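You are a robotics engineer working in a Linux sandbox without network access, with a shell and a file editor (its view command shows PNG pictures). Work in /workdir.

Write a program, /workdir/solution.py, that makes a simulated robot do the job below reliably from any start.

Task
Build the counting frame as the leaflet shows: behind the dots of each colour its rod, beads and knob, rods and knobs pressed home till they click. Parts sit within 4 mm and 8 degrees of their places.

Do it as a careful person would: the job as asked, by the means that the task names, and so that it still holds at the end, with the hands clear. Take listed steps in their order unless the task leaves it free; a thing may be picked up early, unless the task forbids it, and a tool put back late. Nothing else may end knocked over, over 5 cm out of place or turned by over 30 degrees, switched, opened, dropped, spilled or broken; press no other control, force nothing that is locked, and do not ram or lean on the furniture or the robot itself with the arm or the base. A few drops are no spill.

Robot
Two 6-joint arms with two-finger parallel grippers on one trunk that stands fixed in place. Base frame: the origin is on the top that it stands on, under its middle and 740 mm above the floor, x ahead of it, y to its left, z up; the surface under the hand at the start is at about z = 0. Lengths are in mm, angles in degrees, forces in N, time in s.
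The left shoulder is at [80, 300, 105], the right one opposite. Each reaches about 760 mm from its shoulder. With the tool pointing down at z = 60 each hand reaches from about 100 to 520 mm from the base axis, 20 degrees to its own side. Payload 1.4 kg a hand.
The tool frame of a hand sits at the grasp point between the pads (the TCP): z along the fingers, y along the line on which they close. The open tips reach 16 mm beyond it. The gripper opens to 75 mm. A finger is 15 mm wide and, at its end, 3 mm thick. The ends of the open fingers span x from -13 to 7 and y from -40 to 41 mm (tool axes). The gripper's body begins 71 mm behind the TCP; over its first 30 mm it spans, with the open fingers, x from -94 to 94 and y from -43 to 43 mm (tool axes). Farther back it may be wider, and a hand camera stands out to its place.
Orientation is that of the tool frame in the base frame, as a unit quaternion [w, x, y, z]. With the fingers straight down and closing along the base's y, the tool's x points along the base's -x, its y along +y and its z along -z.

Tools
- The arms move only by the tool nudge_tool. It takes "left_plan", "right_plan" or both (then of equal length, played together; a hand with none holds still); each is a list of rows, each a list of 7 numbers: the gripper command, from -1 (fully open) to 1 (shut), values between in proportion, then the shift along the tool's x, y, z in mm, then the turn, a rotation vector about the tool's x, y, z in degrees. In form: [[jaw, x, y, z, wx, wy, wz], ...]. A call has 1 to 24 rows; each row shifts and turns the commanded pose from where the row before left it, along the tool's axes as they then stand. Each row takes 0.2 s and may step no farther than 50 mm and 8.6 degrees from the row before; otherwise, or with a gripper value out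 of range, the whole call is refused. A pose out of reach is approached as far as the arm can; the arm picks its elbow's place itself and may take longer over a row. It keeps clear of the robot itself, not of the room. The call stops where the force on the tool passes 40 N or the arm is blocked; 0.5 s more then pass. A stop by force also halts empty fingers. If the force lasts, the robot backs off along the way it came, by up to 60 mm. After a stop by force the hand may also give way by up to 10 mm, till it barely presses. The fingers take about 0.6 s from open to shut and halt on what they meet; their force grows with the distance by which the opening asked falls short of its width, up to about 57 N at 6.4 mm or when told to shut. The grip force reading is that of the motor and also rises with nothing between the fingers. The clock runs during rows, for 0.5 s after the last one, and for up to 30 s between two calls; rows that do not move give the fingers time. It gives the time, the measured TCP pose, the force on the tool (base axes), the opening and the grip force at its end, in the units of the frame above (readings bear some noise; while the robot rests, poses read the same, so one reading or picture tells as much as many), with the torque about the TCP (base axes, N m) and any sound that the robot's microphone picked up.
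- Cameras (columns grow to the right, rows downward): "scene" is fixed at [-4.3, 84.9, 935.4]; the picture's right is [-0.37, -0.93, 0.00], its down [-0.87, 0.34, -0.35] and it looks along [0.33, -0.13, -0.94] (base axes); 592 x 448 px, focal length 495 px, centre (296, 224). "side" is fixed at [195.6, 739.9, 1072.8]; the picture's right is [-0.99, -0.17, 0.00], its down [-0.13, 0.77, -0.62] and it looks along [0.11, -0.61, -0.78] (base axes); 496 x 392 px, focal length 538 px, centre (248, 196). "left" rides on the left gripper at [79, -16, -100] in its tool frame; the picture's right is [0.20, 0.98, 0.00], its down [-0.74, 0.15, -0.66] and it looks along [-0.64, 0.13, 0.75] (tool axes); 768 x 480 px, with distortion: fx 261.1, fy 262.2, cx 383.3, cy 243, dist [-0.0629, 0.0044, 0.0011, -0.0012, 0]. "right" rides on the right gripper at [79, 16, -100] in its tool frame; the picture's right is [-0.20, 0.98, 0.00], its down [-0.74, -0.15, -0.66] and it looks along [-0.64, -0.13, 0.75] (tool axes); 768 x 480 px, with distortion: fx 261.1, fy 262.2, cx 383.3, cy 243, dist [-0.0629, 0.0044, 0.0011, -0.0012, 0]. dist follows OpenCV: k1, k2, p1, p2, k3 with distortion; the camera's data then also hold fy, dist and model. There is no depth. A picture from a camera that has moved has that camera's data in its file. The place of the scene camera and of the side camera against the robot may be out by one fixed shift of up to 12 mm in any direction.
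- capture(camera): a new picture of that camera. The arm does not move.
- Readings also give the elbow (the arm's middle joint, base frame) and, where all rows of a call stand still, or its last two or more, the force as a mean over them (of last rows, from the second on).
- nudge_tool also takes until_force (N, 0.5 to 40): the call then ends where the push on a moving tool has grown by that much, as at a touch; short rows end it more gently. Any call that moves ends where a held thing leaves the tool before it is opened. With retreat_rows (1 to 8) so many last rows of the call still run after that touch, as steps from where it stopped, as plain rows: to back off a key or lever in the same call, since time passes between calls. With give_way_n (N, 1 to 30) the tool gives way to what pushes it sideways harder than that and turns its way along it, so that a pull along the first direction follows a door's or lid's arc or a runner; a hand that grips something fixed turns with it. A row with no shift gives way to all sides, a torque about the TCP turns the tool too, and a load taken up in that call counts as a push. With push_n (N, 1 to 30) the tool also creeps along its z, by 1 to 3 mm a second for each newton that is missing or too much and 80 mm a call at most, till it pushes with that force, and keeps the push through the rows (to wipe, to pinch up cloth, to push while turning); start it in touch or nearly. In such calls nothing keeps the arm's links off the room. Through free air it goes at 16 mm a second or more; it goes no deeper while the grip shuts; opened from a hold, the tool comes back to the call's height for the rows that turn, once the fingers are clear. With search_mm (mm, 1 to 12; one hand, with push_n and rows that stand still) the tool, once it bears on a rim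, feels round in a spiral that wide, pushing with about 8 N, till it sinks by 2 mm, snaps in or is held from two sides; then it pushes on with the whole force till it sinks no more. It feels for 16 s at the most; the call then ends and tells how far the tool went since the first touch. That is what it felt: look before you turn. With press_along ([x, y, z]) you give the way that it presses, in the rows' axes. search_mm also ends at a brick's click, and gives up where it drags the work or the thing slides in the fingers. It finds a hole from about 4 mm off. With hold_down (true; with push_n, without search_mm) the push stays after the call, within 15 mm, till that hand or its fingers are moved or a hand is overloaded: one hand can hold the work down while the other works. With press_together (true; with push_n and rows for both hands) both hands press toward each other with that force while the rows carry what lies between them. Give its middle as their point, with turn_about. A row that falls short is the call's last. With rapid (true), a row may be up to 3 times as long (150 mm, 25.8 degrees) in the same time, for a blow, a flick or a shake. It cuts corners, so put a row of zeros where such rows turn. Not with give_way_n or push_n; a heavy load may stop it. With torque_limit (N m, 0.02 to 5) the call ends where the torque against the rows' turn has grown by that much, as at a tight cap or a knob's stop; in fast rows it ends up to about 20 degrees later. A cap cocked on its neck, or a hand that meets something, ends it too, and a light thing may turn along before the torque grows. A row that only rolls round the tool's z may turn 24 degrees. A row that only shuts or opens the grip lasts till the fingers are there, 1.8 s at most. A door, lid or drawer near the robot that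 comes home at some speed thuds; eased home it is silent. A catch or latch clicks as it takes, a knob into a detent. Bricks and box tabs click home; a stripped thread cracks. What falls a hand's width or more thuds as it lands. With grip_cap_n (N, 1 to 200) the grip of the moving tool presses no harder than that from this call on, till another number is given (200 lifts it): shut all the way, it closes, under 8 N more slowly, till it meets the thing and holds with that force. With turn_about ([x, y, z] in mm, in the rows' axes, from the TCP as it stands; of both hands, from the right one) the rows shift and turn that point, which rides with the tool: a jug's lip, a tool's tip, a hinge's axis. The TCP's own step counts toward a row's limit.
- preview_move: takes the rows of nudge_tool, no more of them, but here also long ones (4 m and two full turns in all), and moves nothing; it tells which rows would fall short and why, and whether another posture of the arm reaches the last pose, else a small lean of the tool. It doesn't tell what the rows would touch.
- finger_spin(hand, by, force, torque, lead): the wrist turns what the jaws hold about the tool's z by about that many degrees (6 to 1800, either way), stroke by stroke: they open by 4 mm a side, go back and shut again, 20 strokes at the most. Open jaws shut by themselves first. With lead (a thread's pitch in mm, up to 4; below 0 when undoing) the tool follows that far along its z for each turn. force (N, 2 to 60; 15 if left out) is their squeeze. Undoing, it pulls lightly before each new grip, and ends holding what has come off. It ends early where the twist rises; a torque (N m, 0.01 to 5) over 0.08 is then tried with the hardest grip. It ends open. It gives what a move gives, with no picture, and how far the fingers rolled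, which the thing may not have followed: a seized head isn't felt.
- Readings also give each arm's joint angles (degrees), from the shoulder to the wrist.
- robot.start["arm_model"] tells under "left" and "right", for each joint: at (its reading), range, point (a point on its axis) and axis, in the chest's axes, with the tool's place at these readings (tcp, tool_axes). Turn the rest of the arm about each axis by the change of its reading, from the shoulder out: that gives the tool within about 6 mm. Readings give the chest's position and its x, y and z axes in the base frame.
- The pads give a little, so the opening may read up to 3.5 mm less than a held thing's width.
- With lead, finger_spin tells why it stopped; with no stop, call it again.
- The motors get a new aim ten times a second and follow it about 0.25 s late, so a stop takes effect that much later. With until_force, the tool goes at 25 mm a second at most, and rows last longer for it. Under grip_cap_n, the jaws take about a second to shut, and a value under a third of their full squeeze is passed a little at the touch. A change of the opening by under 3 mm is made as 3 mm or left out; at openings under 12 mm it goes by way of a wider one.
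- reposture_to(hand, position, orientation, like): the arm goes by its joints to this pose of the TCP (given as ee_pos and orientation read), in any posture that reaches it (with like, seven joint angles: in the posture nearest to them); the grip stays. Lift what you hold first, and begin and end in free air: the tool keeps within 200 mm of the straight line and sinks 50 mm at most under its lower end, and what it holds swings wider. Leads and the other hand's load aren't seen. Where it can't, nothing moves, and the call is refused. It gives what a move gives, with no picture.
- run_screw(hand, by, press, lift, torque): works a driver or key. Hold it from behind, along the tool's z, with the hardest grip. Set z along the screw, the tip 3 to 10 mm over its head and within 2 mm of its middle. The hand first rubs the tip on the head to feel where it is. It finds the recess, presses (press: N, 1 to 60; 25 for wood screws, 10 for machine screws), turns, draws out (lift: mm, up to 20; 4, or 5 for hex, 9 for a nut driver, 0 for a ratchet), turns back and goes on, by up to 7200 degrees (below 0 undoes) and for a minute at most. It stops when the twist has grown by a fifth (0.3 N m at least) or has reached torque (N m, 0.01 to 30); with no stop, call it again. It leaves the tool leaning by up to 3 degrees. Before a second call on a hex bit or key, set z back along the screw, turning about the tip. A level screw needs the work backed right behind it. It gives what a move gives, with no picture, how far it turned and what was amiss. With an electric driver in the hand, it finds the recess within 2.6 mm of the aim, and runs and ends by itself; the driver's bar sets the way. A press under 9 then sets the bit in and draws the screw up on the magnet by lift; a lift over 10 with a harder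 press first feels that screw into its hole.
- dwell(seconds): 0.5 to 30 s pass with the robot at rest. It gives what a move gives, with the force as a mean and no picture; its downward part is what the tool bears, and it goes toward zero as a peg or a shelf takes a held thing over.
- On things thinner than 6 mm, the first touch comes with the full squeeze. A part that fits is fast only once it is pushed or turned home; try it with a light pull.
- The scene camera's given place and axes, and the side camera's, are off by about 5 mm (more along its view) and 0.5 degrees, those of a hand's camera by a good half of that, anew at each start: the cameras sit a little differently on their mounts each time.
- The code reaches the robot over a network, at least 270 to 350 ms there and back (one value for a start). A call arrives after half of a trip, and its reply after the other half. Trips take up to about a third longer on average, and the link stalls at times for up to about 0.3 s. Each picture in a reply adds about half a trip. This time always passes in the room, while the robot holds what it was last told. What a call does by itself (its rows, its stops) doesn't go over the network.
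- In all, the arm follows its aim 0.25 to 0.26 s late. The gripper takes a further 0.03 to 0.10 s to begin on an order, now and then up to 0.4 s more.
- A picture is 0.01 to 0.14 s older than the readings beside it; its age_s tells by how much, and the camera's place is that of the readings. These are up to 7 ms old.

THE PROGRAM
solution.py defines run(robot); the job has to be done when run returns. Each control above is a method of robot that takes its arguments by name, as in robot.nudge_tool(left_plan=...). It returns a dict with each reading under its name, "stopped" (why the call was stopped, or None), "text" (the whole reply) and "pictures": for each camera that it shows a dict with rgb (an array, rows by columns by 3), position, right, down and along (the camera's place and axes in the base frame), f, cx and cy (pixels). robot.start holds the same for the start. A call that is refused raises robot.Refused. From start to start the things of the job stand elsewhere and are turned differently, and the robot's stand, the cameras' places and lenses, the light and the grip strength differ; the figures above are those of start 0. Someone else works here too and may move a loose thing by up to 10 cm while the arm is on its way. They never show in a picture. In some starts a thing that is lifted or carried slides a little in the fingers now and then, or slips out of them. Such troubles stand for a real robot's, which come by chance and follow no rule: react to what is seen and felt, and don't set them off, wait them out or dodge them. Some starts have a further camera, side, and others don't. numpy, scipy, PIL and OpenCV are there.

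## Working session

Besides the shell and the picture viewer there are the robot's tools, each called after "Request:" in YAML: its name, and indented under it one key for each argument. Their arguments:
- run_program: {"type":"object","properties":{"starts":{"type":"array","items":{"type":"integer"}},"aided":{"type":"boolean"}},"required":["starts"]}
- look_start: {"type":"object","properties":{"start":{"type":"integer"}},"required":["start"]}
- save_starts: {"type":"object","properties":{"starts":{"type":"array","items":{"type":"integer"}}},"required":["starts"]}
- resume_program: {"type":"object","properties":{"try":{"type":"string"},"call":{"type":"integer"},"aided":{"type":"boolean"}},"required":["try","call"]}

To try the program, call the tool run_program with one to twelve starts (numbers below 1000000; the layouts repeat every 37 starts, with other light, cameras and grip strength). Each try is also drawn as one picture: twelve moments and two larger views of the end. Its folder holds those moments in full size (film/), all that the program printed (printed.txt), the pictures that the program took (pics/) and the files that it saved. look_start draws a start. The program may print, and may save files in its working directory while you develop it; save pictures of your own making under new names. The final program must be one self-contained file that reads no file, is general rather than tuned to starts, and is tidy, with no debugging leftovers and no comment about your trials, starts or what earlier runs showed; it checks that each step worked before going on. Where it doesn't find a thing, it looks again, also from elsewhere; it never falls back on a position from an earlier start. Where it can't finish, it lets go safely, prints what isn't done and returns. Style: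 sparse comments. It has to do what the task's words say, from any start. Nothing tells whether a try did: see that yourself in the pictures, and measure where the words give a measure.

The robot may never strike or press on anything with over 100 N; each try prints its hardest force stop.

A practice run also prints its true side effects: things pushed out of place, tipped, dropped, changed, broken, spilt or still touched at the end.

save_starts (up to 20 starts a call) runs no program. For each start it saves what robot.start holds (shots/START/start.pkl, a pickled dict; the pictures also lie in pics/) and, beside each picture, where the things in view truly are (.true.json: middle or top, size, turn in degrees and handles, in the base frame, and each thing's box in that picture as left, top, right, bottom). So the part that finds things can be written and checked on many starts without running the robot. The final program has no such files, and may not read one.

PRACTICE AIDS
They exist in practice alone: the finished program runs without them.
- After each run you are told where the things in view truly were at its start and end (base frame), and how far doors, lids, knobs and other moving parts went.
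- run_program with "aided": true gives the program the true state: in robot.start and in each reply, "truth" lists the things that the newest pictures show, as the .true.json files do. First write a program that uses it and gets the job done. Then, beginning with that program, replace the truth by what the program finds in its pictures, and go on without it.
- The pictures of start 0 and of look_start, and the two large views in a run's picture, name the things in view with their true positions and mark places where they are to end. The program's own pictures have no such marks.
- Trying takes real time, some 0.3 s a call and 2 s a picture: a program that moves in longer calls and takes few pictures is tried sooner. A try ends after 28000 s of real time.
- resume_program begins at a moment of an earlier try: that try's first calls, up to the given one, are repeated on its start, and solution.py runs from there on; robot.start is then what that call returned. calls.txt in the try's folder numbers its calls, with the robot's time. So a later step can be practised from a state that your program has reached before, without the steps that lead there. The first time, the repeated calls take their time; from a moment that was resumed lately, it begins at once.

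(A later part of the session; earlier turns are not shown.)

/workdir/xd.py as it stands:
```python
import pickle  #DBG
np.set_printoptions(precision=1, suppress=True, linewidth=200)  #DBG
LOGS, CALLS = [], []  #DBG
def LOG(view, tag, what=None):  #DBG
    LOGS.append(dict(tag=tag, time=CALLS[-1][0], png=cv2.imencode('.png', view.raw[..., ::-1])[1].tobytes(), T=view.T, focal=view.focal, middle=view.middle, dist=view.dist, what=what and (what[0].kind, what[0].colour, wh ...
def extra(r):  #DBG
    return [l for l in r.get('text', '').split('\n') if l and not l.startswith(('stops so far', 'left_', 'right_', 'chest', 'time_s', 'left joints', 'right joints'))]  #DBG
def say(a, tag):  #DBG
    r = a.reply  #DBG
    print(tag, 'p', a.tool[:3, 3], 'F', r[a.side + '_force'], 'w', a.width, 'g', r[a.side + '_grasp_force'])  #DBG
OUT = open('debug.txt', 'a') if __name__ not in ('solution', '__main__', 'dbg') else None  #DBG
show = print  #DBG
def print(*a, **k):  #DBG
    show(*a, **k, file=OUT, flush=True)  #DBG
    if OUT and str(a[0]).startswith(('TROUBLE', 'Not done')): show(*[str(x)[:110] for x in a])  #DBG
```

```bash
cd /workdir && cat p3_arm.py p4_room.py
```

```text
# ---------------------------------------------------------------- the arms

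class Trouble(Exception):
    """A step did not work."""


class Arm:
    """One arm. Its methods take true poses and joints; the error model turns them into the motors' own."""
    PARK = np.array([0.0, -28, 74, 60, 0, 0])
    FRICTION = np.array([0.22, 0.7, 0.35, 0.5, 0.35, 0.3])
    STIFFNESS = np.array([80.0, 80, 80, 10, 10, 10])
    BACKLASH = np.array([0.12, 0, 0, 0, 0, 0])
    # Joint offsets (degrees), sag (degrees per N m), and the camera's turn about and shift against the TCP.
    USUAL = np.r_[np.zeros(6), 0, 0.1, 0.3, 0.4, 0.65, 0, np.zeros(6)]
    DOUBT = np.r_[[3.0] * 6, 1e-3, 0.08, 0.15, 0.3, 0.4, 1e-3, [0.35] * 3, [0.6] * 3]

    def __init__(self, robot, side):
        start = robot.start
        self.robot, self.side = robot, side
        self.kin = Kinematics(start["arm_model"][side], np.array(start["chest position"], float))
        self.errors, self.friction = self.USUAL.copy(), self.FRICTION.copy()
        self.opening, self.held, self.taken, self.clicked = 75.0, None, None, False
        self.read, self.play = 0.0, np.zeros(6)
        self.take_readings(start)
        self.aim = self.read.copy()
        self.mount = inv(self.kin.forward(self.read)) @ View(start["pictures"][side]).T

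    def take_readings(self, reply):
        quaternion = np.roll(reply[self.side + "_orientation"], -1)
        read = self.kin.inverse(pose(reply[self.side + "_ee_pos"], Rotation.from_quat(quaternion).as_matrix()))
        if np.isnan(read).any():
            read = np.delete(reply[self.side + "_joint angles"], 2) - [0, 0, 0, 0, 90, 0]
        self.read, self.play = read, np.clip(self.play + self.read - read, -self.BACKLASH, self.BACKLASH)
        self.width, self.reply = reply[self.side + "_grip_width"], reply
        self.clicked |= any("heard" in line and "snap" in line for line in reply.get("text", "").splitlines())
        CALLS.append((reply['time_s'], self.side, self.opening, self.width, reply[self.side + '_grasp_force'], reply[self.side + '_force'], reply[self.side + '_ee_pos'], extra(reply), read, reply[self.side + '_moment'], getattr(self, 'sent', None)))  #DBG
        if extra(reply) and 'pictures' in reply and reply is not self.robot.start: print('   !!', reply['time_s'], extra(reply))  #DBG

    def bend(self, q, errors=None):
        errors = self.errors if errors is None else errors
        return errors[:6] + errors[6:12] * self.kin.loads(q)

    def lens(self, errors=None):
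        """The camera in the tool's frame."""
        errors = self.errors if errors is None else errors
        return pose(errors[15:], rotation(errors[12:15])) @ self.mount

    @property
    def joints(self):
        return self.read + self.play + self.bend(self.read)

    @property
    def tool(self):
        return self.kin.forward(self.joints)

    @property
    def load(self):
        """The held part, in the base frame."""
        return self.held.at(self.tool @ self.held.T)

    def carrying(self, T):
        """The tool pose that puts the held part's lower end at this pose."""
        return T @ pose(self.held.below * UP) @ inv(self.held.T)

    def as_read(self, q):
        return q - self.bend(q - self.bend(q))

    def room(self, q):
        return self.kin.room(q - self.errors[:6])

    def link_balls(self, q):
        """Middles and radii of the balls that cover the arm above its hand."""
        _, P, wrist = self.kin.chain(q)
        shoulder, elbow, pitch, centre = np.moveaxis(P[..., None, :], -3, 0)
        s = np.linspace(0.1, 1, 7)[:, None]
        middles = [shoulder + s * (elbow - shoulder), elbow + s * (pitch - elbow),
                   centre + np.array([[0], [35], [68]]) * wrist[..., None, :, 0]]
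        return np.concatenate(middles, -2), np.array([40.0] * 6 + [55, 58] + [48] * 6 + [40] * 3)

    def balls(self, q):
        hand = np.vstack([string([-45, 0, -80], [-45, 0, -170], 70, 50), [[0, 0, -20, 55], [95, 0, -112, 45]]])
        return np.vstack([np.column_stack(self.link_balls(q)), moved(self.kin.forward(q), hand), self.column()])

    def column(self):
        return string(self.kin.foot, self.kin.foot + 105 * UP, 55, 50)

    def send(self, aims, **options):
        """Play these joint aims, one a row."""
        if not (self.kin.room(aims) > -9).all():
            raise Trouble("the %s arm cannot reach there" % self.side)
        jaw = float(np.clip(1 - self.opening / 37.5, -1, 1))
        for i in range(0, len(aims), 24):
            T = self.kin.forward(np.vstack([self.aim, aims[i:i + 24]]))
            steps = inv(T[:-1]) @ T[1:]
            rows = np.c_[np.full(len(steps), jaw), steps[:, :3, 3], rotvec(steps[:, :3, :3])]
            self.sent = aims[i:i + 24][-1].copy()  #DBG
            try:
                self.take_readings(self.robot.nudge_tool(**{self.side + "_plan": rows.tolist()}, **options))
            except self.robot.Refused as refusal:
                self.reset_aim()
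                raise Trouble("a move was refused: %s" % refusal)
            self.aim = aims[i:i + 24][-1].copy()
            if self.reply["stopped"]:
                self.aim = self.read.copy()
                raise Trouble("the %s arm was stopped: %s" % (self.side, self.reply["stopped"]))

    def reset_aim(self):
        self.aim = self.read.copy()
        with contextlib.suppress(self.robot.Refused):
            self.take_readings(self.robot.reposture_to(
                hand=self.side, position=list(self.reply[self.side + "_ee_pos"]),
                orientation=list(self.reply[self.side + "_orientation"]),
                like=list(self.reply[self.side + "_joint angles"])))

    def rows_along(self, path, speed):
        """Joints row by row, eased at both ends."""
        path = np.vstack([self.joints, path])
        if np.isnan(path).any():
            raise Trouble("the %s arm cannot reach there" % self.side)
        T = self.kin.forward(path)
        turned = norm(rotvec(T[:-1, :3, :3].transpose(0, 2, 1) @ T[1:, :3, :3]), axis=1)
        lengths = np.max([norm(np.diff(T[:, :3, 3], axis=0), axis=1), 5.5 * turned,
                          5.5 * abs(np.diff(path, axis=0)).max(1)], 0)
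        way = np.r_[0, np.cumsum(lengths + 1e-6)]
        steps = [min(1.5, speed)]
        while 2 * sum(steps) < way[-1]:
            steps.append(min(steps[-1] * 1.5 + 1, speed))
        marks = np.cumsum(steps + steps[::-1]) * way[-1] / (2 * sum(steps))
        return np.stack([np.interp(marks, way, joint) for joint in path.T], 1)

    def led(self, rows):
        """Aims for these rows, each joint led by as much as friction and backlash hold it back, and its last way."""
        rows, rest, aims = self.as_read(rows), self.read + self.play, []
        lead, way = np.clip(self.aim - rest, -self.friction - self.BACKLASH, self.friction + self.BACKLASH), np.zeros(6)
        for q, following in zip(rows, np.vstack([rows[1:], rows[-1]])):
            going = abs(following - rest) > 0.06
            way = np.where(going, np.sign(following - rest), way)
            lead = np.where(going, way * (self.friction + self.BACKLASH), lead)
            rest = np.where(going, q, rest)
            aims.append(rest + lead)
        return np.array(aims), way

    def follow(self, path, speed=30, free=True):
        """Go along a joint path. free: it ends in free air."""
        aims, way = self.led(self.rows_along(path, speed))
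        self.send(aims)
        if free:
            self.reckon(way)

    def reckon(self, way):
        """In free air a joint trails its aim by its friction alone, which corrects the reckoning of both."""
        surplus = (self.aim - self.read - way * self.friction) * abs(way)
        lag = self.aim - self.read - surplus + 0.3 * np.clip(surplus, -1, 1)
        self.aim = self.read + np.clip(lag, -1.4 * self.friction, 1.4 * self.friction)
        self.friction = np.clip(self.friction + 0.1 * way * np.clip(surplus, -1, 1), 0.6 * self.FRICTION, 1.5 * self.FRICTION)

    def glide(self, goal, speed=6, free=True):
        """Go the straight way to a pose."""
        here = self.tool
        shift, spin = goal[:3, 3] - here[:3, 3], rotvec(goal[:3, :3] @ here[:3, :3].T)
        s = np.linspace(0, 1, 2 + int(max(norm(shift) / 8, norm(spin) / 3)))[1:, None]
        self.follow(self.kin.inverse(pose(here[:3, 3] + s * shift, rotation(s * spin) @ here[:3, :3])), speed, free)

    def inch(self, point, stops, free=False):
        """Take this point of the tool through these places by the three stiff joints alone, which is more exact."""
        q, here, rows = self.joints, apply(self.tool, point), []
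        for stop in stops:
            rows += list(np.linspace(here, stop, 2 + int(norm(stop - here) / 1.5))[1:]) + [stop]
            here = stop
        rows, path = np.array(rows), np.tile(q, (len(rows), 1))
        for _ in range(3):
            path[:, :3] += (rows - (self.kin.forward(path) @ np.r_[point, 1])[:, :3]) @ inv(self.kin.jacobian(q, point)[:3])
        aims, way = self.led(path)
        self.send(np.c_[aims[:, :3], np.tile(self.aim[3:], (len(path), 1))])
        if free:
            self.reckon(way * [1, 1, 1, 0, 0, 0])

    def lead_for(self, q, force, point):
        """Degrees by which the aim must lead each joint for the tool to push with this force at this point."""
        return self.kin.jacobian(q, point) @ force * 0.0573 * (57.3 / self.STIFFNESS + self.errors[6:12])

    def grip(self, opening, rows=4, **options):
        self.opening = opening
        self.send(np.tile(self.aim, (rows, 1)), **options)

    def look(self):
        view = View(self.robot.capture(camera=self.side)["pictures"][self.side])
        view.T = self.tool @ self.lens()
        return view.hide([apply(self.tool, P) for P in hand_hulls(self.width)], 3)

    def find_fingers(self, views):
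        """Correct the camera's place on the hand by where the open fingers show."""
        view = View(dict(self.robot.start["pictures"][self.side], rgb=np.mean([v.rgb for v in views], 0)))
        view.T = self.mount
        outline = functools.partial(finger_outline, self.width)
        start = view.best_of(outline, pose(lattice((12, 1.2), (12, 1.2), (8, 4))), 3)
        fit = view.fit(outline, np.eye(4), [3, 3, 4, 0.02, 0.02, 0.02], start, (5, 3, 2, 2))
        if fit.share > 0.4:
            self.mount = inv(fit.X)


def fit_errors(arms, groups):
    """Fit the arms' error models to sightings (arm, joints read, fit), grouped by where the board stood."""
    shots = [(k, *shot) for k, group in enumerate(groups) for shot in group]
    guesses = [on_table(group[0][2].T) for group in groups]
    roots = [np.linalg.cholesky(inv(0.1 * inv(fit.information + 1e-3 * np.eye(6)) + np.diag([0.5] * 3 + [0.015] * 3))).T
             for *_, fit in shots]
    split = 18 * len(arms)

    def unpack(x):
        return ({arm: Arm.USUAL + Arm.DOUBT * e for arm, e in zip(arms, x[:split].reshape(-1, 18))},
                [guess @ flat(*b * [30, 30, 6]) for guess, b in zip(guesses, x[split:].reshape(-1, 3))])

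    def misfit(x):
        (errors, boards), out = unpack(x), [x]
        for (k, arm, q, fit), root in zip(shots, roots):
            camera = arm.kin.forward(q + arm.bend(q, errors[arm])) @ arm.lens(errors[arm])
            out.append(root @ twist(inv(camera @ fit.X) @ boards[k]))
        return np.concatenate(out)

    x = least_squares(misfit, np.zeros(split + 3 * len(groups)), max_nfev=4).x
    x = least_squares(misfit, x, loss="cauchy", f_scale=2.5, max_nfev=6).x
    errors, boards = unpack(x)
    for arm in arms:
        arm.errors = errors[arm]
    return boards[-1]


# ---------------------------------------------------------------- the room

class Room:
    """What stands where, and ways for an arm between it all."""
    POLE = string([0, 0, 20], [-60, 0, 700], 50, 60)
    PACE = np.array([7.0, 7, 6, 4, 3.5, 2])

    def __init__(self, arms):
        self.arms, self.board = arms, None
        self.loose, self.fitted, self.rack = [], [], np.zeros((0, 4))
        self.floor, self.back, self.left, self.right = 195.0, 450.0, 900.0, -430.0
        self.random = np.random.default_rng(0)

    def built(self, colour=None):
        """The parts that sit on the board, in the base frame."""
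        return [part.at(self.board @ part.T) for part in self.fitted if colour in (None, part.colour)]

    def clearance(self, arm, q, opening, held=None, skip=(), low=False):
        """Least gap round the arm at each posture. low: the fingertips and the held part may go down to the work."""
        hand = hand_balls(round(opening), tuple(arm.mount[:3, 3]))
        tips = hand[:, 2] > -16
        if held is not None:
            hand = np.vstack([hand, held.balls()])
            tips = np.r_[tips, np.ones(len(hand) - len(tips), bool)]
        T, (links, radii), n = arm.kin.forward(q), arm.link_balls(q), len(hand)
        P = np.concatenate([hand[:, :3] @ T[:, :3, :3].transpose(0, 2, 1) + T[:, None, :3, 3], links], 1)
        x, y, z = np.moveaxis(P, -1, 0)

        def gap_to(balls, points):
            gaps = cdist(points.reshape(-1, 3), balls[:, :3]) - balls[:, 3]
            return gaps.min(1, initial=999).reshape(points.shape[:2])

        others = [other.balls(Arm.PARK if low else other.joints) + [0, 0, 0, 10] for other in self.arms if other is not arm]
        parts = [part.balls() for part in self.loose if part not in skip]
        parts += [moved(self.board, part.balls()) for part in self.fitted if part not in skip]
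        gap = np.min([gap_to(np.vstack([self.POLE] + others + parts), P), y - self.right,
                      np.maximum((self.back - x) * 0.85 + z * 0.53, np.minimum(z - 270, self.back + 150 - x))], 0)
        own = np.minimum(gap_to(arm.column(), P[:, :n]), norm(P[:, :n, None] - links[:, None, 1:7:2], axis=3).min(2) - 45)
        gap[:, :n] = np.min([gap[:, :n], own, np.maximum(self.left - y, z - 90)[:, :n]], 0)
        beneath = np.minimum(z[:, :n] - self.floor, gap_to(self.rack, P[:, :n]))
        if self.board is not None:
            out = abs(apply(inv(self.board), P[:, :n])) - [*BASE_HALF, BASE_TOP]
            beneath = np.minimum(beneath, norm(np.maximum(out, 0), axis=2) + np.minimum(out.max(2), 0))
        gap[:, :n] = np.minimum(gap[:, :n], np.where(tips & low, 99, beneath))
        return (gap - np.r_[hand[:, 3], radii]).min(1)

    def leg(self, a, b):
        return np.linspace(a, b, 2 + int(norm((b - a) * self.PACE) / 7))

    def waypoints(self, arm, ends):
        points = []
        for q in ends:
            T = arm.kin.forward(q)
            ways = unit(np.array([UP, -T[:3, 2], T[:3, 0] - T[:3, 2], T[:3, 0] * [1, 1, 0]]))
            points += list(arm.kin.inverse(shifted(T, np.vstack([ways * 45, ways * 95]))))
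            points += [q - [0, lift, 0, 0, 0, 0] for lift in (8, 18, 35)]
        mix = self.random.uniform(-0.1, 1.1, (60, 1)).clip(0, 1)
        spread = self.random.uniform([-12, -50, -20, -15, -10, -10], [12, 0, 25, 15, 10, 10], (60, 6))
        points = np.array(points + [Arm.PARK] + list(ends[0] + mix * (ends[1] - ends[0]) + spread))
        return points[arm.room(points) > 2]

    def route(self, arm, goal, opening):
        """The cheapest way to a posture, as legs (joints, least gap); nearness to things costs much."""
        def gaps(q):
            return self.clearance(arm, q, opening, arm.held)

        ends = np.array([arm.joints, goal])
        least = min(4, gaps(ends).min() - 1.5)
        nodes = self.waypoints(arm, ends)
        nodes = np.vstack([ends, nodes[gaps(nodes) > max(least, 4)]])
        cost = cdist(nodes * self.PACE, nodes * self.PACE) + 50
        tight = np.full(cost.shape, np.nan)
        for count in itertools.count():
            # Legs are checked only when a way would use them; unchecked ones grow dearer, so the search ends.
            total, before = dijkstra(cost * np.where(np.isnan(tight), 1.03 ** count, 1), indices=0, return_predecessors=True)
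            if np.isinf(total[1]) or count > 400:
                raise Trouble("no free way for the %s arm" % arm.side)
            way = [1]
            while way[0]:
                way.insert(0, before[way[0]])
            legs = list(zip(way, way[1:]))
            fresh = [leg for leg in legs if np.isnan(tight[leg])]
            if not fresh:
                return [(nodes[j], tight[i, j]) for i, j in legs]
            for i, j in fresh:
                gap = gaps(self.leg(nodes[i], nodes[j]))
                tight[i, j] = tight[j, i] = gap.min()
                cost[i, j] += 0.3 * (np.maximum(24 - gap, 0) ** 2).sum() if gap.min() > least else np.inf
                cost[j, i] = cost[i, j]

    def travel(self, arm, goal):
        opening = arm.width if arm.held else max(arm.opening, arm.width)
        for q, gap in self.route(arm, goal, opening):
            arm.follow(self.leg(arm.joints, q)[1:], np.clip(1.5 * gap, 10, 32))

    def burden(self, arm, poses, opening, held=None, skip=(), push=0):
        """How awkward each run of tool poses (runs by rows) is, with a push at its end; inf where it cannot be done."""
        q = arm.kin.inverse(poses)
        room, out = arm.room(q).min(1), np.full(len(q), np.inf)
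        if push:
            room = np.minimum(room, arm.room(q[:, -1] + arm.lead_for(q[:, -1], -push * UP, np.zeros(3))) + 5)
        able = room > 2.5
        if able.any():
            gap = self.clearance(arm, q[able].reshape(-1, 6), opening, held, skip, True).reshape(able.sum(), -1).min(1)
            out[able] = (np.maximum(20 - gap, 0) ** 2 / 10 + np.maximum(13 - room[able], 0) ** 2 / 12
                         + (abs(q[able, -1, 4:]) @ [0.04, 0.01]) + np.where(gap > 1, 0, np.inf))
        return out

    def lookouts(self, arm, points, reach, steep, level=False):
        """Free postures from which the hand's camera has these points well in view. level: as at work."""
        middle = np.mean(points, 0)
        q = self.random.uniform([-30, -35, 40, 35, -55, -100], [30, 60, 130, 80, 55, 100], (40000, 6))
        q[:, 0] += heading(middle - arm.kin.foot)
        T = arm.kin.forward(q)
        cameras = T @ arm.lens()
        sights = (np.array(points)[:, None] - cameras[:, :3, 3])
        x, y, z = np.einsum("nji,pnj->ipn", cameras[:, :3, :3], sights)
        distance = norm(sights.mean(0), axis=1)
        good = (((abs(x) < 1.1 * z) & (y > -0.8 * z) & (y < 0.15 * z)).all(0) & (-sights.mean(0)[:, 2] > steep * distance)
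                & (distance > reach[0]) & (distance < reach[1]) & (T[:, 2, 3] > self.floor + 30) & (arm.room(q) > 8))
        q = q[good & (abs(T[:, 2, 1]) < (0.2 if level else 0.7))][:200]
        return q[self.clearance(arm, q, 75, arm.held) > 20] if len(q) else q

    def varied(self, postures, count, besides=()):
        """Some of these postures, as unlike one another as may be."""
        chosen = list(besides) or list(postures[:1])
        while len(chosen) < min(count, len(postures)) + len(besides):
            chosen.append(postures[cdist(postures * self.PACE, np.array(chosen) * self.PACE).min(1).argmax()])
        return chosen[len(besides):]
```

```bash
cd /workdir && cat p5_job.py
```

```text
# ---------------------------------------------------------------- the job

OPENING = {"rod": 34.0, "bead": 62.0, "knob": 46.0}
RELEASE = {"rod": 30.0, "bead": 54.0, "knob": 40.0}
SQUEEZE = {"rod": 200, "bead": 5, "knob": 200}
HELD_WIDTH = {"rod": (6, 15), "bead": (28, 48), "knob": (22, 32)}
TILTS, YAWS = np.arange(5.0, 50, 5), np.arange(-180.0, 180, 10)
BEST_TILT = {"rod": 18, "bead": 18, "knob": 10}
LEAN = {"rod": 7.0, "bead": 0.0, "knob": -9.0}


def leaflet_steps():
    """Each part at its seat in the board's frame, in the leaflet's order."""
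    rods = [Part("rod", c, pose(socket(c) - HOLE_DEPTH * UP)) for c in COLOURS[::-1]]
    beads = [Part("bead", c, pose(socket(c) + (i + 0.5) * BEAD_HEIGHT * UP)) for c in COLOURS for i in range(beads_for(c))]
    knobs = [Part("knob", c, pose(rod_top(c) + (KNOB_RADIUS - PEG_LENGTH) * UP)) for c in COLOURS]
    return rods + beads + knobs


def rod_top(colour):
    return socket(colour) + (rod_length(colour) - HOLE_DEPTH) * UP


def entry(step):
    """Where a part's lower end first meets what takes it, in the board's frame."""
    return socket(step.colour) if step.kind == "rod" else rod_top(step.colour)


def grip_height(part):
    return {"rod": max(rod_length(part.colour) - 50, 47), "bead": 2.0, "knob": 3.5}[part.kind]


def full_depth(step, held):
    """How far a part is taken down from its entry. A bead is let go where the rod's top comes near the palm."""
    depth = entry(step)[2] - step.tip[2]
    if step.kind != "bead":
        return depth
    return min(depth - 2, 54 / abs(held.T[2, 2]) + grip_height(step) + step.below)


def backed(T, back, up):
    """These tool poses, drawn back toward the camera's side and raised."""
    return shifted(T, back * unit(T[..., :3, 0] * [1, 1, 0]) + up * UP)


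def grasp_of(part, yaw, tilt):
    return pose(apply(part.T, grip_height(part) * UP), attitude(yaw, tilt))


class Job:
    def __init__(self, robot):
        self.robot = robot
        self.arms = [Arm(robot, side) for side in ("left", "right")]
        self.room, self.steps = Room(self.arms), leaflet_steps()
        self.cameras = [name for name in robot.start["pictures"] if name not in ("left", "right")]
        self.camera_shift = {name: np.zeros(3) for name in self.cameras}
        self.site, self.vacant, self.sightings = None, [], []

    # ------------------------------------------------------------ finding things

    def overview(self, camera):
        view = View(self.robot.capture(camera=camera)["pictures"][camera])
        view.T = shifted(view.T, self.camera_shift[camera])
        LOG(view, camera)  #DBG
        globe = unit(lattice((1, 1), (1, 1), (1, 1)))
        return view.hide([ball[:3] + ball[3] * globe for arm in self.arms for ball in arm.balls(arm.joints)], 0)

    def park(self, arm):
        if abs(arm.joints - Arm.PARK).max() > 8:
            self.room.travel(arm, Arm.PARK)

    def use(self, arm):
        for other in self.arms:
            if other is not arm:
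                self.park(other)

    def fold_arms(self):
        for arm in self.arms:
            here = arm.tool
            outward = here[:3, 3] - arm.kin.foot
            arm.glide(pose(here[:3, 3] * [1, 1, 0] - 50 * unit(outward * [1, 1, 0]) + 260 * UP,
                           attitude(heading(outward), 30)), 20)
            arm.follow([np.r_[arm.joints[0], Arm.PARK[1:]]])
            arm.follow([Arm.PARK])

    def set_board(self, T):
        self.site, self.room.board = T, on_table(T)
        corners = apply(T, lattice((145, 145), (55, 55), (0, 1)))
        self.room.back = max(self.room.back, corners[:, 0].max() + 10)

    def first_sight(self):
        for camera in self.cameras:
            view = self.overview(camera)
            fit = spot_board(view)
            if fit:
                self.room.right = min(spot_wall(view, fit.T), fit.T[1, 3] - 200)
                return self.set_board(fit.T)
        raise Trouble("the board is not to be seen")

    def board_outline(self, eye):
        taken = [part.colour for part in self.room.fitted]
        return board_outline(eye, [colour for colour in COLOURS if colour not in taken])

    def calibrate(self, low):
        """Look at the board from several postures to learn how far the arms' readings are off."""
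        board = self.room.board
        ends = apply(board, [socket("red"), socket("blue")]) if not low else apply(board, [[-50, 0, 36], [50, 0, 36]])
        self.sightings.append([])
        for arm in self.arms[::-1 if low else 1]:
            self.use(arm)
            views = []
            postures = self.room.lookouts(arm, ends, (130, 330) if low else (200, 450), 0.62, low)
            for q in self.room.varied(postures, 5):
                self.room.travel(arm, q)
                views.append(arm.look())
                fit = views[-1].search(self.board_outline, board, [15] * 3 + [5] * 3, views[-1].swung(board, 9, 0.9, 3), 4)
                if fit.share > 0.75:
                    self.sightings[-1].append((arm, arm.read + arm.play, fit))
            print(arm.side, len(postures), len(self.sightings[-1]), end=' ')  #DBG
            if not low:
                arm.find_fingers(views)
        board = fit_errors(self.arms, self.sightings)
        print('board', twist(inv(self.room.board) @ board)[[0, 1, 5]], 'res', np.array([norm(twist(inv(a.kin.forward(q + a.bend(q)) @ a.lens() @ f.X) @ board)[:3]) for g in self.sightings for a, q, f in g]))  #DBG
        pickle.dump(([[(a.side, q, f.X, f.T, f.information) for a, q, f in g] for g in self.sightings], [a.mount for a in self.arms], {k: v for k, v in self.robot.start.items() if k != 'pictures'}), open('shots.pkl', 'wb'))  #DBG
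        self.set_board(board)

    def survey(self):
        """Find every loose part, by the fixed cameras and by both hands' cameras."""
        room, views = self.room, []
        for arm in self.arms:
            self.park(arm)
        for camera in self.cameras:
            view = self.overview(camera)
            fit = spot_board(view.without(room.built()))
            if fit and not self.camera_shift[camera].any():
                self.camera_shift[camera] = room.board[:3, 3] - fit.T[:3, 3]
                view.T = shifted(view.T, self.camera_shift[camera])
                if camera == self.cameras[0]:
                    room.right = min(spot_wall(view, room.board), room.board[1, 3] - 200)
            views.append(view)
        for arm, side in zip(self.arms, (1, -1)):
            self.use(arm)
            middle = np.array([330, max(room.board[1, 3] + side * 260, room.right + 130), 30])
            for q in room.varied(room.lookouts(arm, middle + [[-110, 0, 0], [130, 0, 40]], (250, 420), 0.7), 3):
                room.travel(arm, q)
                views.append(arm.look())
                LOG(views[-1], 'survey')  #DBG
        self.take_stock([sighting for view in views for sighting in spot_parts(view.without(room.built()))])

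    def take_stock(self, sightings):
        """Keep the best supported sightings, as many of each sort as the leaflet still needs."""
        room, votes = self.room, {}
        for rating, part in sorted(sightings, key=lambda sighting: -sighting[0]):
            same = next((p for p in votes if p.name == part.name and norm(p.place - part.place) < 20), part)
            votes[same] = votes.get(same, 0) + rating ** 2
        room.loose = []
        for step in self.steps[len(room.fitted):]:
            left = max([room.board[1, 3]] + [part.place[1] for part in room.loose])
            fits = [p for p in votes if p.name == step.name and all(norm(p.place - o.place) > 24 for o in room.loose)]
            if fits:
                stray = (lambda p: p.place[1] > left + 50) if step.kind == "knob" else (lambda p: False)
                room.loose.append(max(fits, key=lambda p: votes[p] * (0.2 if stray(p) else 1)))
        places = np.array([part.place for part in room.loose] + [room.board[:3, 3]])
        room.floor, room.back = 24.0, max(room.back, places[:, 0].max() + 35)
        room.right = min(room.right, places[:, 1].min() - 45)
        if not room.fitted:
            room.left = places[:, 1].max() + 85
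        racked = [[*part.place[:2], 7, 28] for part in room.loose if part.kind == "rod"]
        room.rack = np.vstack([room.rack] + racked)
        print('stock', len(room.loose), [(p.name, round(float(votes[p]), 1)) for p in room.loose if votes[p] < 1], 'rest', [(p.name, round(float(v), 1)) for p, v in votes.items() if p not in room.loose and v > .3], np.array([room.left, room.right, room.back]))  #DBG

    # ------------------------------------------------------------ choosing grasps

    def pick_burdens(self, arm, part):
        """For each tilt and yaw of the hand."""
        grasps = grasp_of(part, YAWS, TILTS[:, None]).reshape(-1, 4, 4)
        away = backed(grasps, 45, 25) if part.kind == "rod" else backed(grasps, 10, 50)
        runs = np.stack([away, shifted(grasps, 30 * UP), grasps], 1)
        return self.room.burden(arm, runs, OPENING[part.kind], skip=[part]).reshape(len(TILTS), -1)

    def placing(self, arm, held, step):
        """The easiest way to fit a held part: burden, yaw of the hand, and how far to go down from the entry."""
        entries = pose(apply(self.room.board, entry(step)), turn(2, YAWS))
        hold = pose(held.below * UP) @ inv(held.T)
        column = [part for part in self.room.fitted if part.colour == step.colour]
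        full, lean, ways = full_depth(step, held), LEAN[step.kind], []
        for depth in [full] + [full - less for less in (12, 24, 36) if step.kind == "bead" and full - less > 22]:
            stages = [pose(14 * UP, turn(1, lean)), pose(0 * UP, turn(1, lean)) if lean else pose(-depth / 2 * UP), pose(-depth * UP)]
            runs = entries[:, None] @ np.array(stages) @ hold
            burdens = self.room.burden(arm, runs, RELEASE[step.kind], held, column, 25 * bool(lean)) + (full - depth) / 4
            ways.append((burdens.min(), YAWS[burdens.argmin()], depth))
            if burdens.min() < 8:
                break
        return min(ways, key=lambda way: way[0])

    def choose(self, step):
        """The easiest grasp for a step: burden, arm, part, attitude, and a spot to pass it by, if that is easier."""
        def best(arm, part, onward, via=None):
            total = self.pick_burdens(arm, part) + onward[:, None]
            i, j = np.unravel_index(total.argmin(), total.shape)
            return total[i, j], arm, part, attitude(YAWS[j], TILTS[i]), via

        holds = [step.at(inv(grasp_of(step.at(np.eye(4)), 0, tilt))) for tilt in TILTS]
        placing = {arm: np.array([self.placing(arm, held, step)[0] for held in holds])
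                   + ((TILTS - BEST_TILT[step.kind]) / 12) ** 2 for arm in self.arms}
        parts = [part for part in self.room.loose if part.name == step.name]
        options = [best(arm, part, placing[arm]) for arm in self.arms for part in parts]
        if options and step.kind != "rod" and min(option[0] for option in options) > 25:
            spots = [step.at(pose([*xy, TRAY_FLOOR + step.below])) for xy in self.vacant
                     if all(norm(part.place[:2] - xy) > 60 for part in self.room.loose)]
            for spot, arm in itertools.product(spots, self.arms):
                onward = min(best(second, spot, placing[second])[0] for second in self.arms) + 12
                options += [best(arm, part, onward + self.pick_burdens(arm, spot).min(1), spot) for part in parts]
        return min(options, key=lambda option: option[0], default=(np.inf,))
```

```bash
cd /workdir && cat p6_work.py dbg.py
```

```text
    # ------------------------------------------------------------ looking closely

    def sight_part(self, arm, part, reach):
        """Bring a loose part's place up to date by the hand's camera."""
        view = arm.look()
        fit = sight_racked(view, part) if part.kind == "rod" else sight_loose(view, part, reach)
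        LOG(view, 'part %s %.2f %.2f' % (part.name, fit.share, fit.shown), (part, fit))  #DBG
        if fit.share < 0.55 or fit.shown < 0.3:
            self.room.loose.remove(part)
            raise Trouble("the %s is not where it was" % part.name)
        print('  seen', fit.T[:3, 3] - part.place, round(fit.share, 2), round(fit.shown, 2), fit.T[:2, 2] * 57 if part.kind == 'rod' else '')  #DBG
        part.T = fit.T if part.kind == "rod" else pose(fit.T[:3, 3])

    def sight_held(self, arm, view):
        """Bring the held part's place in the hand up to date; it may have slid or swung since it was taken."""
        held, tool = arm.held, arm.tool
        if held.kind == "rod":
            foot = -inv(arm.taken)[2, 3] * UP
            outline = functools.partial(rod_outline, held.colour, foot=foot, high=-foot[2] - 18)
            T, G = tool @ arm.taken @ pose(-foot), lattice((16, 1), (16, 0.7))
            guesses = T @ pose(G[:, :1] * UP) @ pose([0, 0, 0], turn(1, G[:, 1]))
            view = view.whole()
            start = guesses[np.argmax(view.match(lambda eye: outline(eye)[2:], guesses, 3) - norm(G, axis=1) / 12)]
            fit = view.fit(outline, T, [0.4, 0.6, 6, 0.7, 6, 0.01], start, (3, 2, 2), 1)
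        else:
            foot, T = np.zeros(3), tool @ held.T
            squash = np.array([1, min((arm.width + 2) / (2 * held.radius), 1) if held.kind == "bead" else 1, 1])

            def outline(eye):
                return [(kind, P * squash, N) for kind, P, N in held.outline(eye)]

            start = view.best_of(outline, T @ pose(lattice((8, 1), (0, 1), (8, 1))))
            fit = view.fit(outline, tool @ arm.taken, [1.5, 1, 1.5, 0.01, 0.01, 0.01], start, (4, 3, 2), 0.15)
        LOG(view, 'held %s %.2f %.2f' % (held.name, fit.share, fit.shown), (held, fit))  #DBG
        if fit.share < 0.3:
            raise Trouble("the %s does not sit in the hand as it should" % held.name)
        held.T = inv(tool) @ fit.T @ pose(foot)

    def sight_board(self, view, reach):
        view = view.without(self.room.built())
        fit = view.search(self.board_outline, self.site, [4, 4, 3, 0.6, 0.6, 1.5], view.swung(self.site, reach, 0.6), 3)
        if fit.found > 30 and fit.share > 0.6:
            self.set_board(fit.T)
            return True
        print('  board lost', fit.found, fit.seen)  #DBG
        return False

    def sight_entry(self, arm, step, E, reach=2, touching=False):
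        """The entry E anew, seen in the same picture as the held part. Its x is the way that the camera looks."""
        view = arm.look()
        if touching:
            LOG(view, 'touch')  #DBG
        else:
            self.sight_held(arm, view)
        view = view.without([arm.load])
        seen = self.sight_board(view, reach)
        axes = align(E[:3, 2], self.site[:3, 2]) @ E[:3, :3]
        if step.kind == "rod":
            if not seen:
                raise Trouble("the board is not where it was")
            return pose(apply(self.site, entry(step)), axes)

        def outline(eye):
            shaft = tube_outline(step.colour, eye, np.zeros(3), ROD_RADIUS, -40, -PEG_LENGTH, [])
            return peg_outline(step.colour, eye) + (shaft if step.kind == "bead" else [])

        top = self.site @ pose(rod_top(step.colour))
        peg = view.fit(outline, top, [3, 3, 0.3, 0.3, 0.3, 0.01], view.best_of(outline, around(top, 6, 1), 2.5), (3, 2, 2), 0.5)
        print('  peg', peg.T[:3, 3] - top[:3, 3], peg.found, peg.seen)  #DBG
        if peg.found >= 10 and peg.share > 0.55:
            top = peg.T
        elif not seen:
            raise Trouble("the %s rod is not where it was" % step.colour)
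        return pose(top[:3, 3], axes)

    # ------------------------------------------------------------ handling

    def approach(self, arm, goal, standoffs, skip):
        """Travel to the first easy one of these standoffs (back, up) from a pose."""
        runs = np.array([[backed(goal, back * s, up * (0.6 + 0.4 * s)) for s in (0.3, 0.65, 1)] for back, up in standoffs])
        burdens = self.room.burden(arm, runs, arm.opening if arm.held is None else arm.width, arm.held, skip)
        if np.isinf(burdens).all():
            raise Trouble("no room to approach")
        self.room.travel(arm, arm.kin.inverse(runs[np.argmin(burdens + 3 * np.arange(len(runs))), -1]))

    def pick(self, arm, part, R):
        def grasp():
            return pose(apply(part.T, grip_height(part) * UP), R)

        self.use(arm)
        arm.opening = OPENING[part.kind]
        self.approach(arm, grasp(), [(65, 30), (45, 25)] if part.kind == "rod" else [(25, 70), (10, 50)], [part])
        self.sight_part(arm, part, 16)
        arm.glide(backed(grasp(), 28, 8) if part.kind == "rod" else backed(grasp(), 4, 28), 10)
        self.sight_part(arm, part, 4)
        arm.glide(grasp())
        for _ in range(3):
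            if part.kind != "rod":
                self.sight_part(arm, part, 2)
            miss = apply(inv(arm.tool), grasp()[:3, 3])
            if norm(miss / [2.0, 0.8, 2.0]) < 1:
                break
            arm.inch(np.zeros(3), [grasp()[:3, 3]], True)
        before = inv(arm.tool) @ part.T
        arm.grip(0, 8, grip_cap_n=SQUEEZE[part.kind])
        say(arm, 'shut %s' % before[:3, 3])  #DBG
        if not HELD_WIDTH[part.kind][0] < arm.width < HELD_WIDTH[part.kind][1]:
            raise Trouble("the fingers missed the %s" % part.name)
        axis = unit(before[:3, 2] * [1, 0, 1])
        origin = apply(before, grip_height(part) * UP) * [1, 0, 1] - grip_height(part) * axis
        arm.held = part.at(pose(origin, np.c_[np.cross([0, 1, 0], axis), [0, 1, 0], axis]))
        arm.taken = arm.held.T
        self.room.loose.remove(part)
        if part.kind == "bead":
            self.vacant.append(part.place[:2])
        arm.glide(shifted(arm.tool, 32 * part.T[:3, 2]), 5)
        self.sight_held(arm, arm.look())
        print('  held', arm.held.place - origin, angle(axis, arm.held.T[:3, 2]))  #DBG

    def let_go(self, arm):
        kind, arm.held = arm.held.kind, None
        arm.grip(RELEASE[kind], 5)

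    def set_down(self, arm, spot):
        poses = pose(spot.place, turn(2, YAWS)) @ inv(arm.held.T)
        runs = np.stack([backed(poses, 10, 50), poses], 1)
        goal = poses[self.room.burden(arm, runs, RELEASE[spot.kind], arm.held).argmin()]
        self.approach(arm, goal, [(10, 50)], [])
        arm.glide(shifted(goal, -UP), 4, False)
        self.let_go(arm)
        self.room.loose.append(spot)
        arm.glide(backed(goal, 10, 50))

    def hover(self, arm, step, E, offset):
        """Bring the held part to this offset from its entry E, which is sighted anew and returned."""
        for rise in (6, 0):
            arm.glide(arm.carrying(E @ pose(offset + rise * UP, turn(1, LEAN[step.kind]))))
            E = self.sight_entry(arm, step, E)
            print('  hover', apply(inv(E), arm.load.tip) - offset - rise * UP)  #DBG
        return E

    def slide_in(self, arm, step, E):
        """Touch down leaning, short of the opening, slide on till the edge drops in, and straighten up.

        Returns the entry as the part has found it."""
        bias = np.zeros(3)
        for _ in range(10):
            start = bias + [-3.5, 0, 0]
            E = self.hover(arm, step, E, start + 6 * UP)
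            arm.inch(arm.held.tip, apply(E, [start + 3 * UP, start - 2 * UP]))
            E = self.sight_entry(arm, step, E, touching=True)
            # One picture tells least along the line of sight; the height of the touch makes up for that.
            sight = E[:3, :3].T @ (arm.load.tip - apply(arm.tool, arm.lens()[:3, 3]))
            miss = apply(inv(E), arm.load.tip)
            bias = sight * miss[2] / sight[2]
            miss -= bias
            print('  touch', miss, 'level', bias[2], 'F', arm.reply[arm.side + '_force'])  #DBG
            if miss[0] < 1 and abs(miss[1]) < 3.2:
                way = E[:3, :3] @ unit(np.array([max(-miss[0], 2.5), -miss[1], 0]))
                arm.inch(arm.held.tip, arm.load.tip + [-1.5 * UP, (norm(miss) + 7) * way - 3.5 * UP])
                print('  slid', apply(inv(self.sight_entry(arm, step, E, touching=True)), arm.load.tip) - bias, 'F', arm.reply[arm.side + '_force'])  #DBG
                arm.glide(arm.carrying(pose(arm.load.tip + way - 8 * UP, E[:3, :3])), 2, False)
                E = self.sight_entry(arm, step, E, 3, True)
                miss = apply(inv(E), arm.load.tip) - bias
                print('  END', step.kind, miss, 'F', arm.reply[arm.side + '_force'], 'IN' if arm.clicked or miss[2] < -4 and norm(miss[:2]) < 6 else '--')  #DBG
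                if arm.clicked or miss[2] < -4 and norm(miss[:2]) < 6:
                    return E @ pose(bias + miss * [1, 1, 0])
                bias += sight * miss[2] / sight[2]
            bias *= min(1, 6 / max(norm(bias), 1))
            arm.glide(shifted(arm.tool, (7 - miss[2]) * UP), 3)
        raise Trouble("the %s does not find its way in" % step.name)

    def press_home(self, arm, seat):
        """Raise the push step by step, swaying a little against jamming, till the part clicks."""
        def aims(swings):
            return arm.as_read(arm.kin.inverse(arm.carrying(seat @ pose([0, 0, 0], rotation(swings)))))

        arm.glide(arm.carrying(seat), 2, False)
        push, last = arm.lead_for(arm.joints, -seat[:3, 2], arm.held.tip), 0
        with contextlib.suppress(Trouble):
            for force, sway in ((8, 0), (14, 0), (20, 0), (20, 1.2), (26, 1), (26, 2), (33, 1), (33, 2)):
                if not arm.clicked:
                    s = np.linspace(0, 1, 24 if sway else 8)
                    swings = sway * np.sin(np.pi * s[:, None]) * np.c_[np.cos(15 * s), np.sin(15 * s), 0 * s]
                    arm.send(aims(swings) + np.interp(s, [-0.1, 0.6], [last, force])[:, None] * push)
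                    last = force
                    say(arm, '  press %d %.1f' % (force, sway))  #DBG
            arm.send(np.linspace(arm.aim, aims(np.zeros(3)), 8))
        return arm.clicked

    def fit(self, arm, step):
        burden, yaw, depth = self.placing(arm, arm.held, step)
        if np.isinf(burden):
            raise Trouble("no room to fit the %s" % step.name)
        column = [part for part in self.room.fitted if part.colour == step.colour]
        E = pose(apply(self.room.board, entry(step)), turn(2, yaw))
        self.approach(arm, arm.carrying(E @ pose([0, 0, 0], turn(1, LEAN[step.kind]))),
                      [(55, 30), (30, 26), (0, 24), (0, 16)], column)
        E, arm.clicked = self.sight_entry(arm, step, E, 5), False
        print('  fit burden %.0f yaw %.0f' % (burden, yaw), arm.joints)  #DBG
        if step.kind == "bead":
            E = self.hover(arm, step, E, 6 * UP)
            arm.inch(arm.held.tip, apply(E, [4 * UP, -8 * UP]))
            print('  thread', apply(inv(self.sight_entry(arm, step, E, 3)), arm.load.tip))  #DBG
            arm.glide(arm.carrying(E @ pose(-depth * UP)), 3, False)
            say(arm, '  down %s' % (apply(inv(E), arm.load.tip) + depth * UP))  #DBG
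            LOG(arm.look(), 'down')  #DBG
        else:
            E = self.slide_in(arm, step, E)
            if not self.press_home(arm, E @ pose(-depth * UP)):
                self.let_go(arm)
                raise Trouble("the %s did not click" % step.name)
            print('  home', apply(inv(E), arm.load.tip) + depth * UP)  #DBG
        self.let_go(arm)
        self.room.fitted.append(step)
        LOG(arm.look(), 'let go ' + step.name, (step, type('F', (), dict(T=self.site @ step.T))))  #DBG

    def do(self, step):
        for _ in range(2):
            for arm in self.arms:
                if arm.held:
                    return self.fit(arm, step)
            burden, *grasp = self.choose(step)
            if np.isinf(burden):
                raise Trouble("no %s is within reach" % step.name)
            arm, part, R, via = grasp
            print('==', step.name, arm.side, 'burden %.0f tilt %.0f' % (burden, angle(R[:, 2], -UP)), 'via' if via else '', CALLS[-1][0], part.place)  #DBG
            self.pick(arm, part, R)
            if via is None:
                return self.fit(arm, step)
            self.set_down(arm, via)

    def recover(self):
        for arm in self.arms:
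            if arm.held and arm.width < HELD_WIDTH[arm.held.kind][0]:
                arm.held = None
            if not arm.held and arm.opening < 20:
                arm.grip(50)
        if any(arm.held for arm in self.arms):
            for arm in self.arms:
                self.park(arm)
            fit = spot_board(self.overview(self.cameras[0]))
            print('  board again', fit and twist(inv(self.room.board) @ fit.T))  #DBG
            if fit:
                self.set_board(on_table(fit.T))
        else:
            self.survey()

    def build(self):
        self.fold_arms()
        self.first_sight()
        self.calibrate(False)
        self.survey()
        self.calibrate(True)
        troubles = 0
        while len(self.room.fitted) < len(self.steps) and troubles < 4:
            try:
                self.do(self.steps[len(self.room.fitted)])
            except Trouble as trouble:
                print("TROUBLE", trouble, CALLS[-1][0], len(LOGS))
                troubles += 1
                self.recover()
        for arm in self.arms:
            self.park(arm)


def run(robot):
    try:  #DBG
        Job(robot).build()
    except Trouble as trouble:  #DBG
        print('Not done', trouble)  #DBG
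    finally:  #DBG
        pickle.dump(LOGS, open('log.pkl', 'wb'))  #DBG
        pickle.dump(CALLS, open('calls.pkl', 'wb'))  #DBG
exec(''.join(open(f).read() for f in ('p1_geom.py','xd.py','p2_vision.py','p3_arm.py','p4_room.py','p5_job.py','p6_work.py')))
from mont import load,S
from ana import grid
import glob,pickle
def log(run,s='*'):
    L=pickle.load(open(glob.glob(f'runs/{run:03d}_start{s}/log.pkl')[0],'rb'))
    return L
def bgr(e): return cv2.imdecode(np.frombuffer(e['png'],np.uint8),1)
def view(e):
    T=e['T'];return View(dict(rgb=bgr(e)[...,::-1],f=e['focal'][0],fy=e['focal'][1],cx=e['middle'][0]+.5,cy=e['middle'][1]+.5,dist=e['dist'],right=T[:3,0],down=T[:3,1],along=T[:3,2],position=T[:3,3]))
def crop(e,box,k): return cv2.resize(np.ascontiguousarray(bgr(e)[box[1]:box[3],box[0]:box[2]]),None,fx=k,fy=k,interpolation=cv2.INTER_CUBIC if k>1 else cv2.INTER_AREA)
def draw(v,im,outline,T,col=(255,0,255),k=1,o=(0,0)):
    for kind,P,N in outline(apply(inv(T),v.T[:3,3])):
        if len(P):
          for u in (v.project(apply(T,P))-o+.5)*k-.5: cv2.circle(im,tuple(np.rint(u*8).astype(int).tolist()),8,col,-1,cv2.LINE_AA,3)
def sheet(L,box=None,k=.55,n=3,name='v/a.png'):
    ims=[]
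    for e in L:
        im=crop(e,box,k) if box else cv2.resize(bgr(e),(int(768*k),int(480*k)),interpolation=cv2.INTER_AREA)
        cv2.putText(im,e['tag'],(4,16),0,.5,(255,0,255),2);ims.append(im)
    cv2.imwrite(name,grid(ims,n))
import json,os
def pics(run,s,cam=None):
    fs=sorted([f for f in glob.glob(f'runs/{run:03d}_start{s}/pics/*.json') if '/000_' not in f and 'true' not in f],key=lambda f:int(os.path.basename(f).split('_')[0]))
    return [f for f in fs if cam is None or any(c in os.path.basename(f) for c in cam)]
def pic(f):
    j=json.load(open(f));j['rgb']=cv2.imread(f[:-4]+'png')[...,::-1];return j
class Mock:
    def __init__(s,n): s.start=pickle.load(open(f'shots/{n}/start.pkl','rb'))
def replay(arm,f,mount0):
    """view with the arm set to the readings of picture file f"""
    j=pic(f);v=View(j);arm.read=arm.kin.inverse(v.T@inv(mount0));arm.aim=arm.read.copy();arm.play=np.zeros(6)
    v.T=arm.kin.forward(arm.read+arm.bend(arm.read))@arm.lens()
    return v.hide([apply(v.T@inv(arm.lens()),P) for P in hand_hulls(arm.width)],3)
```

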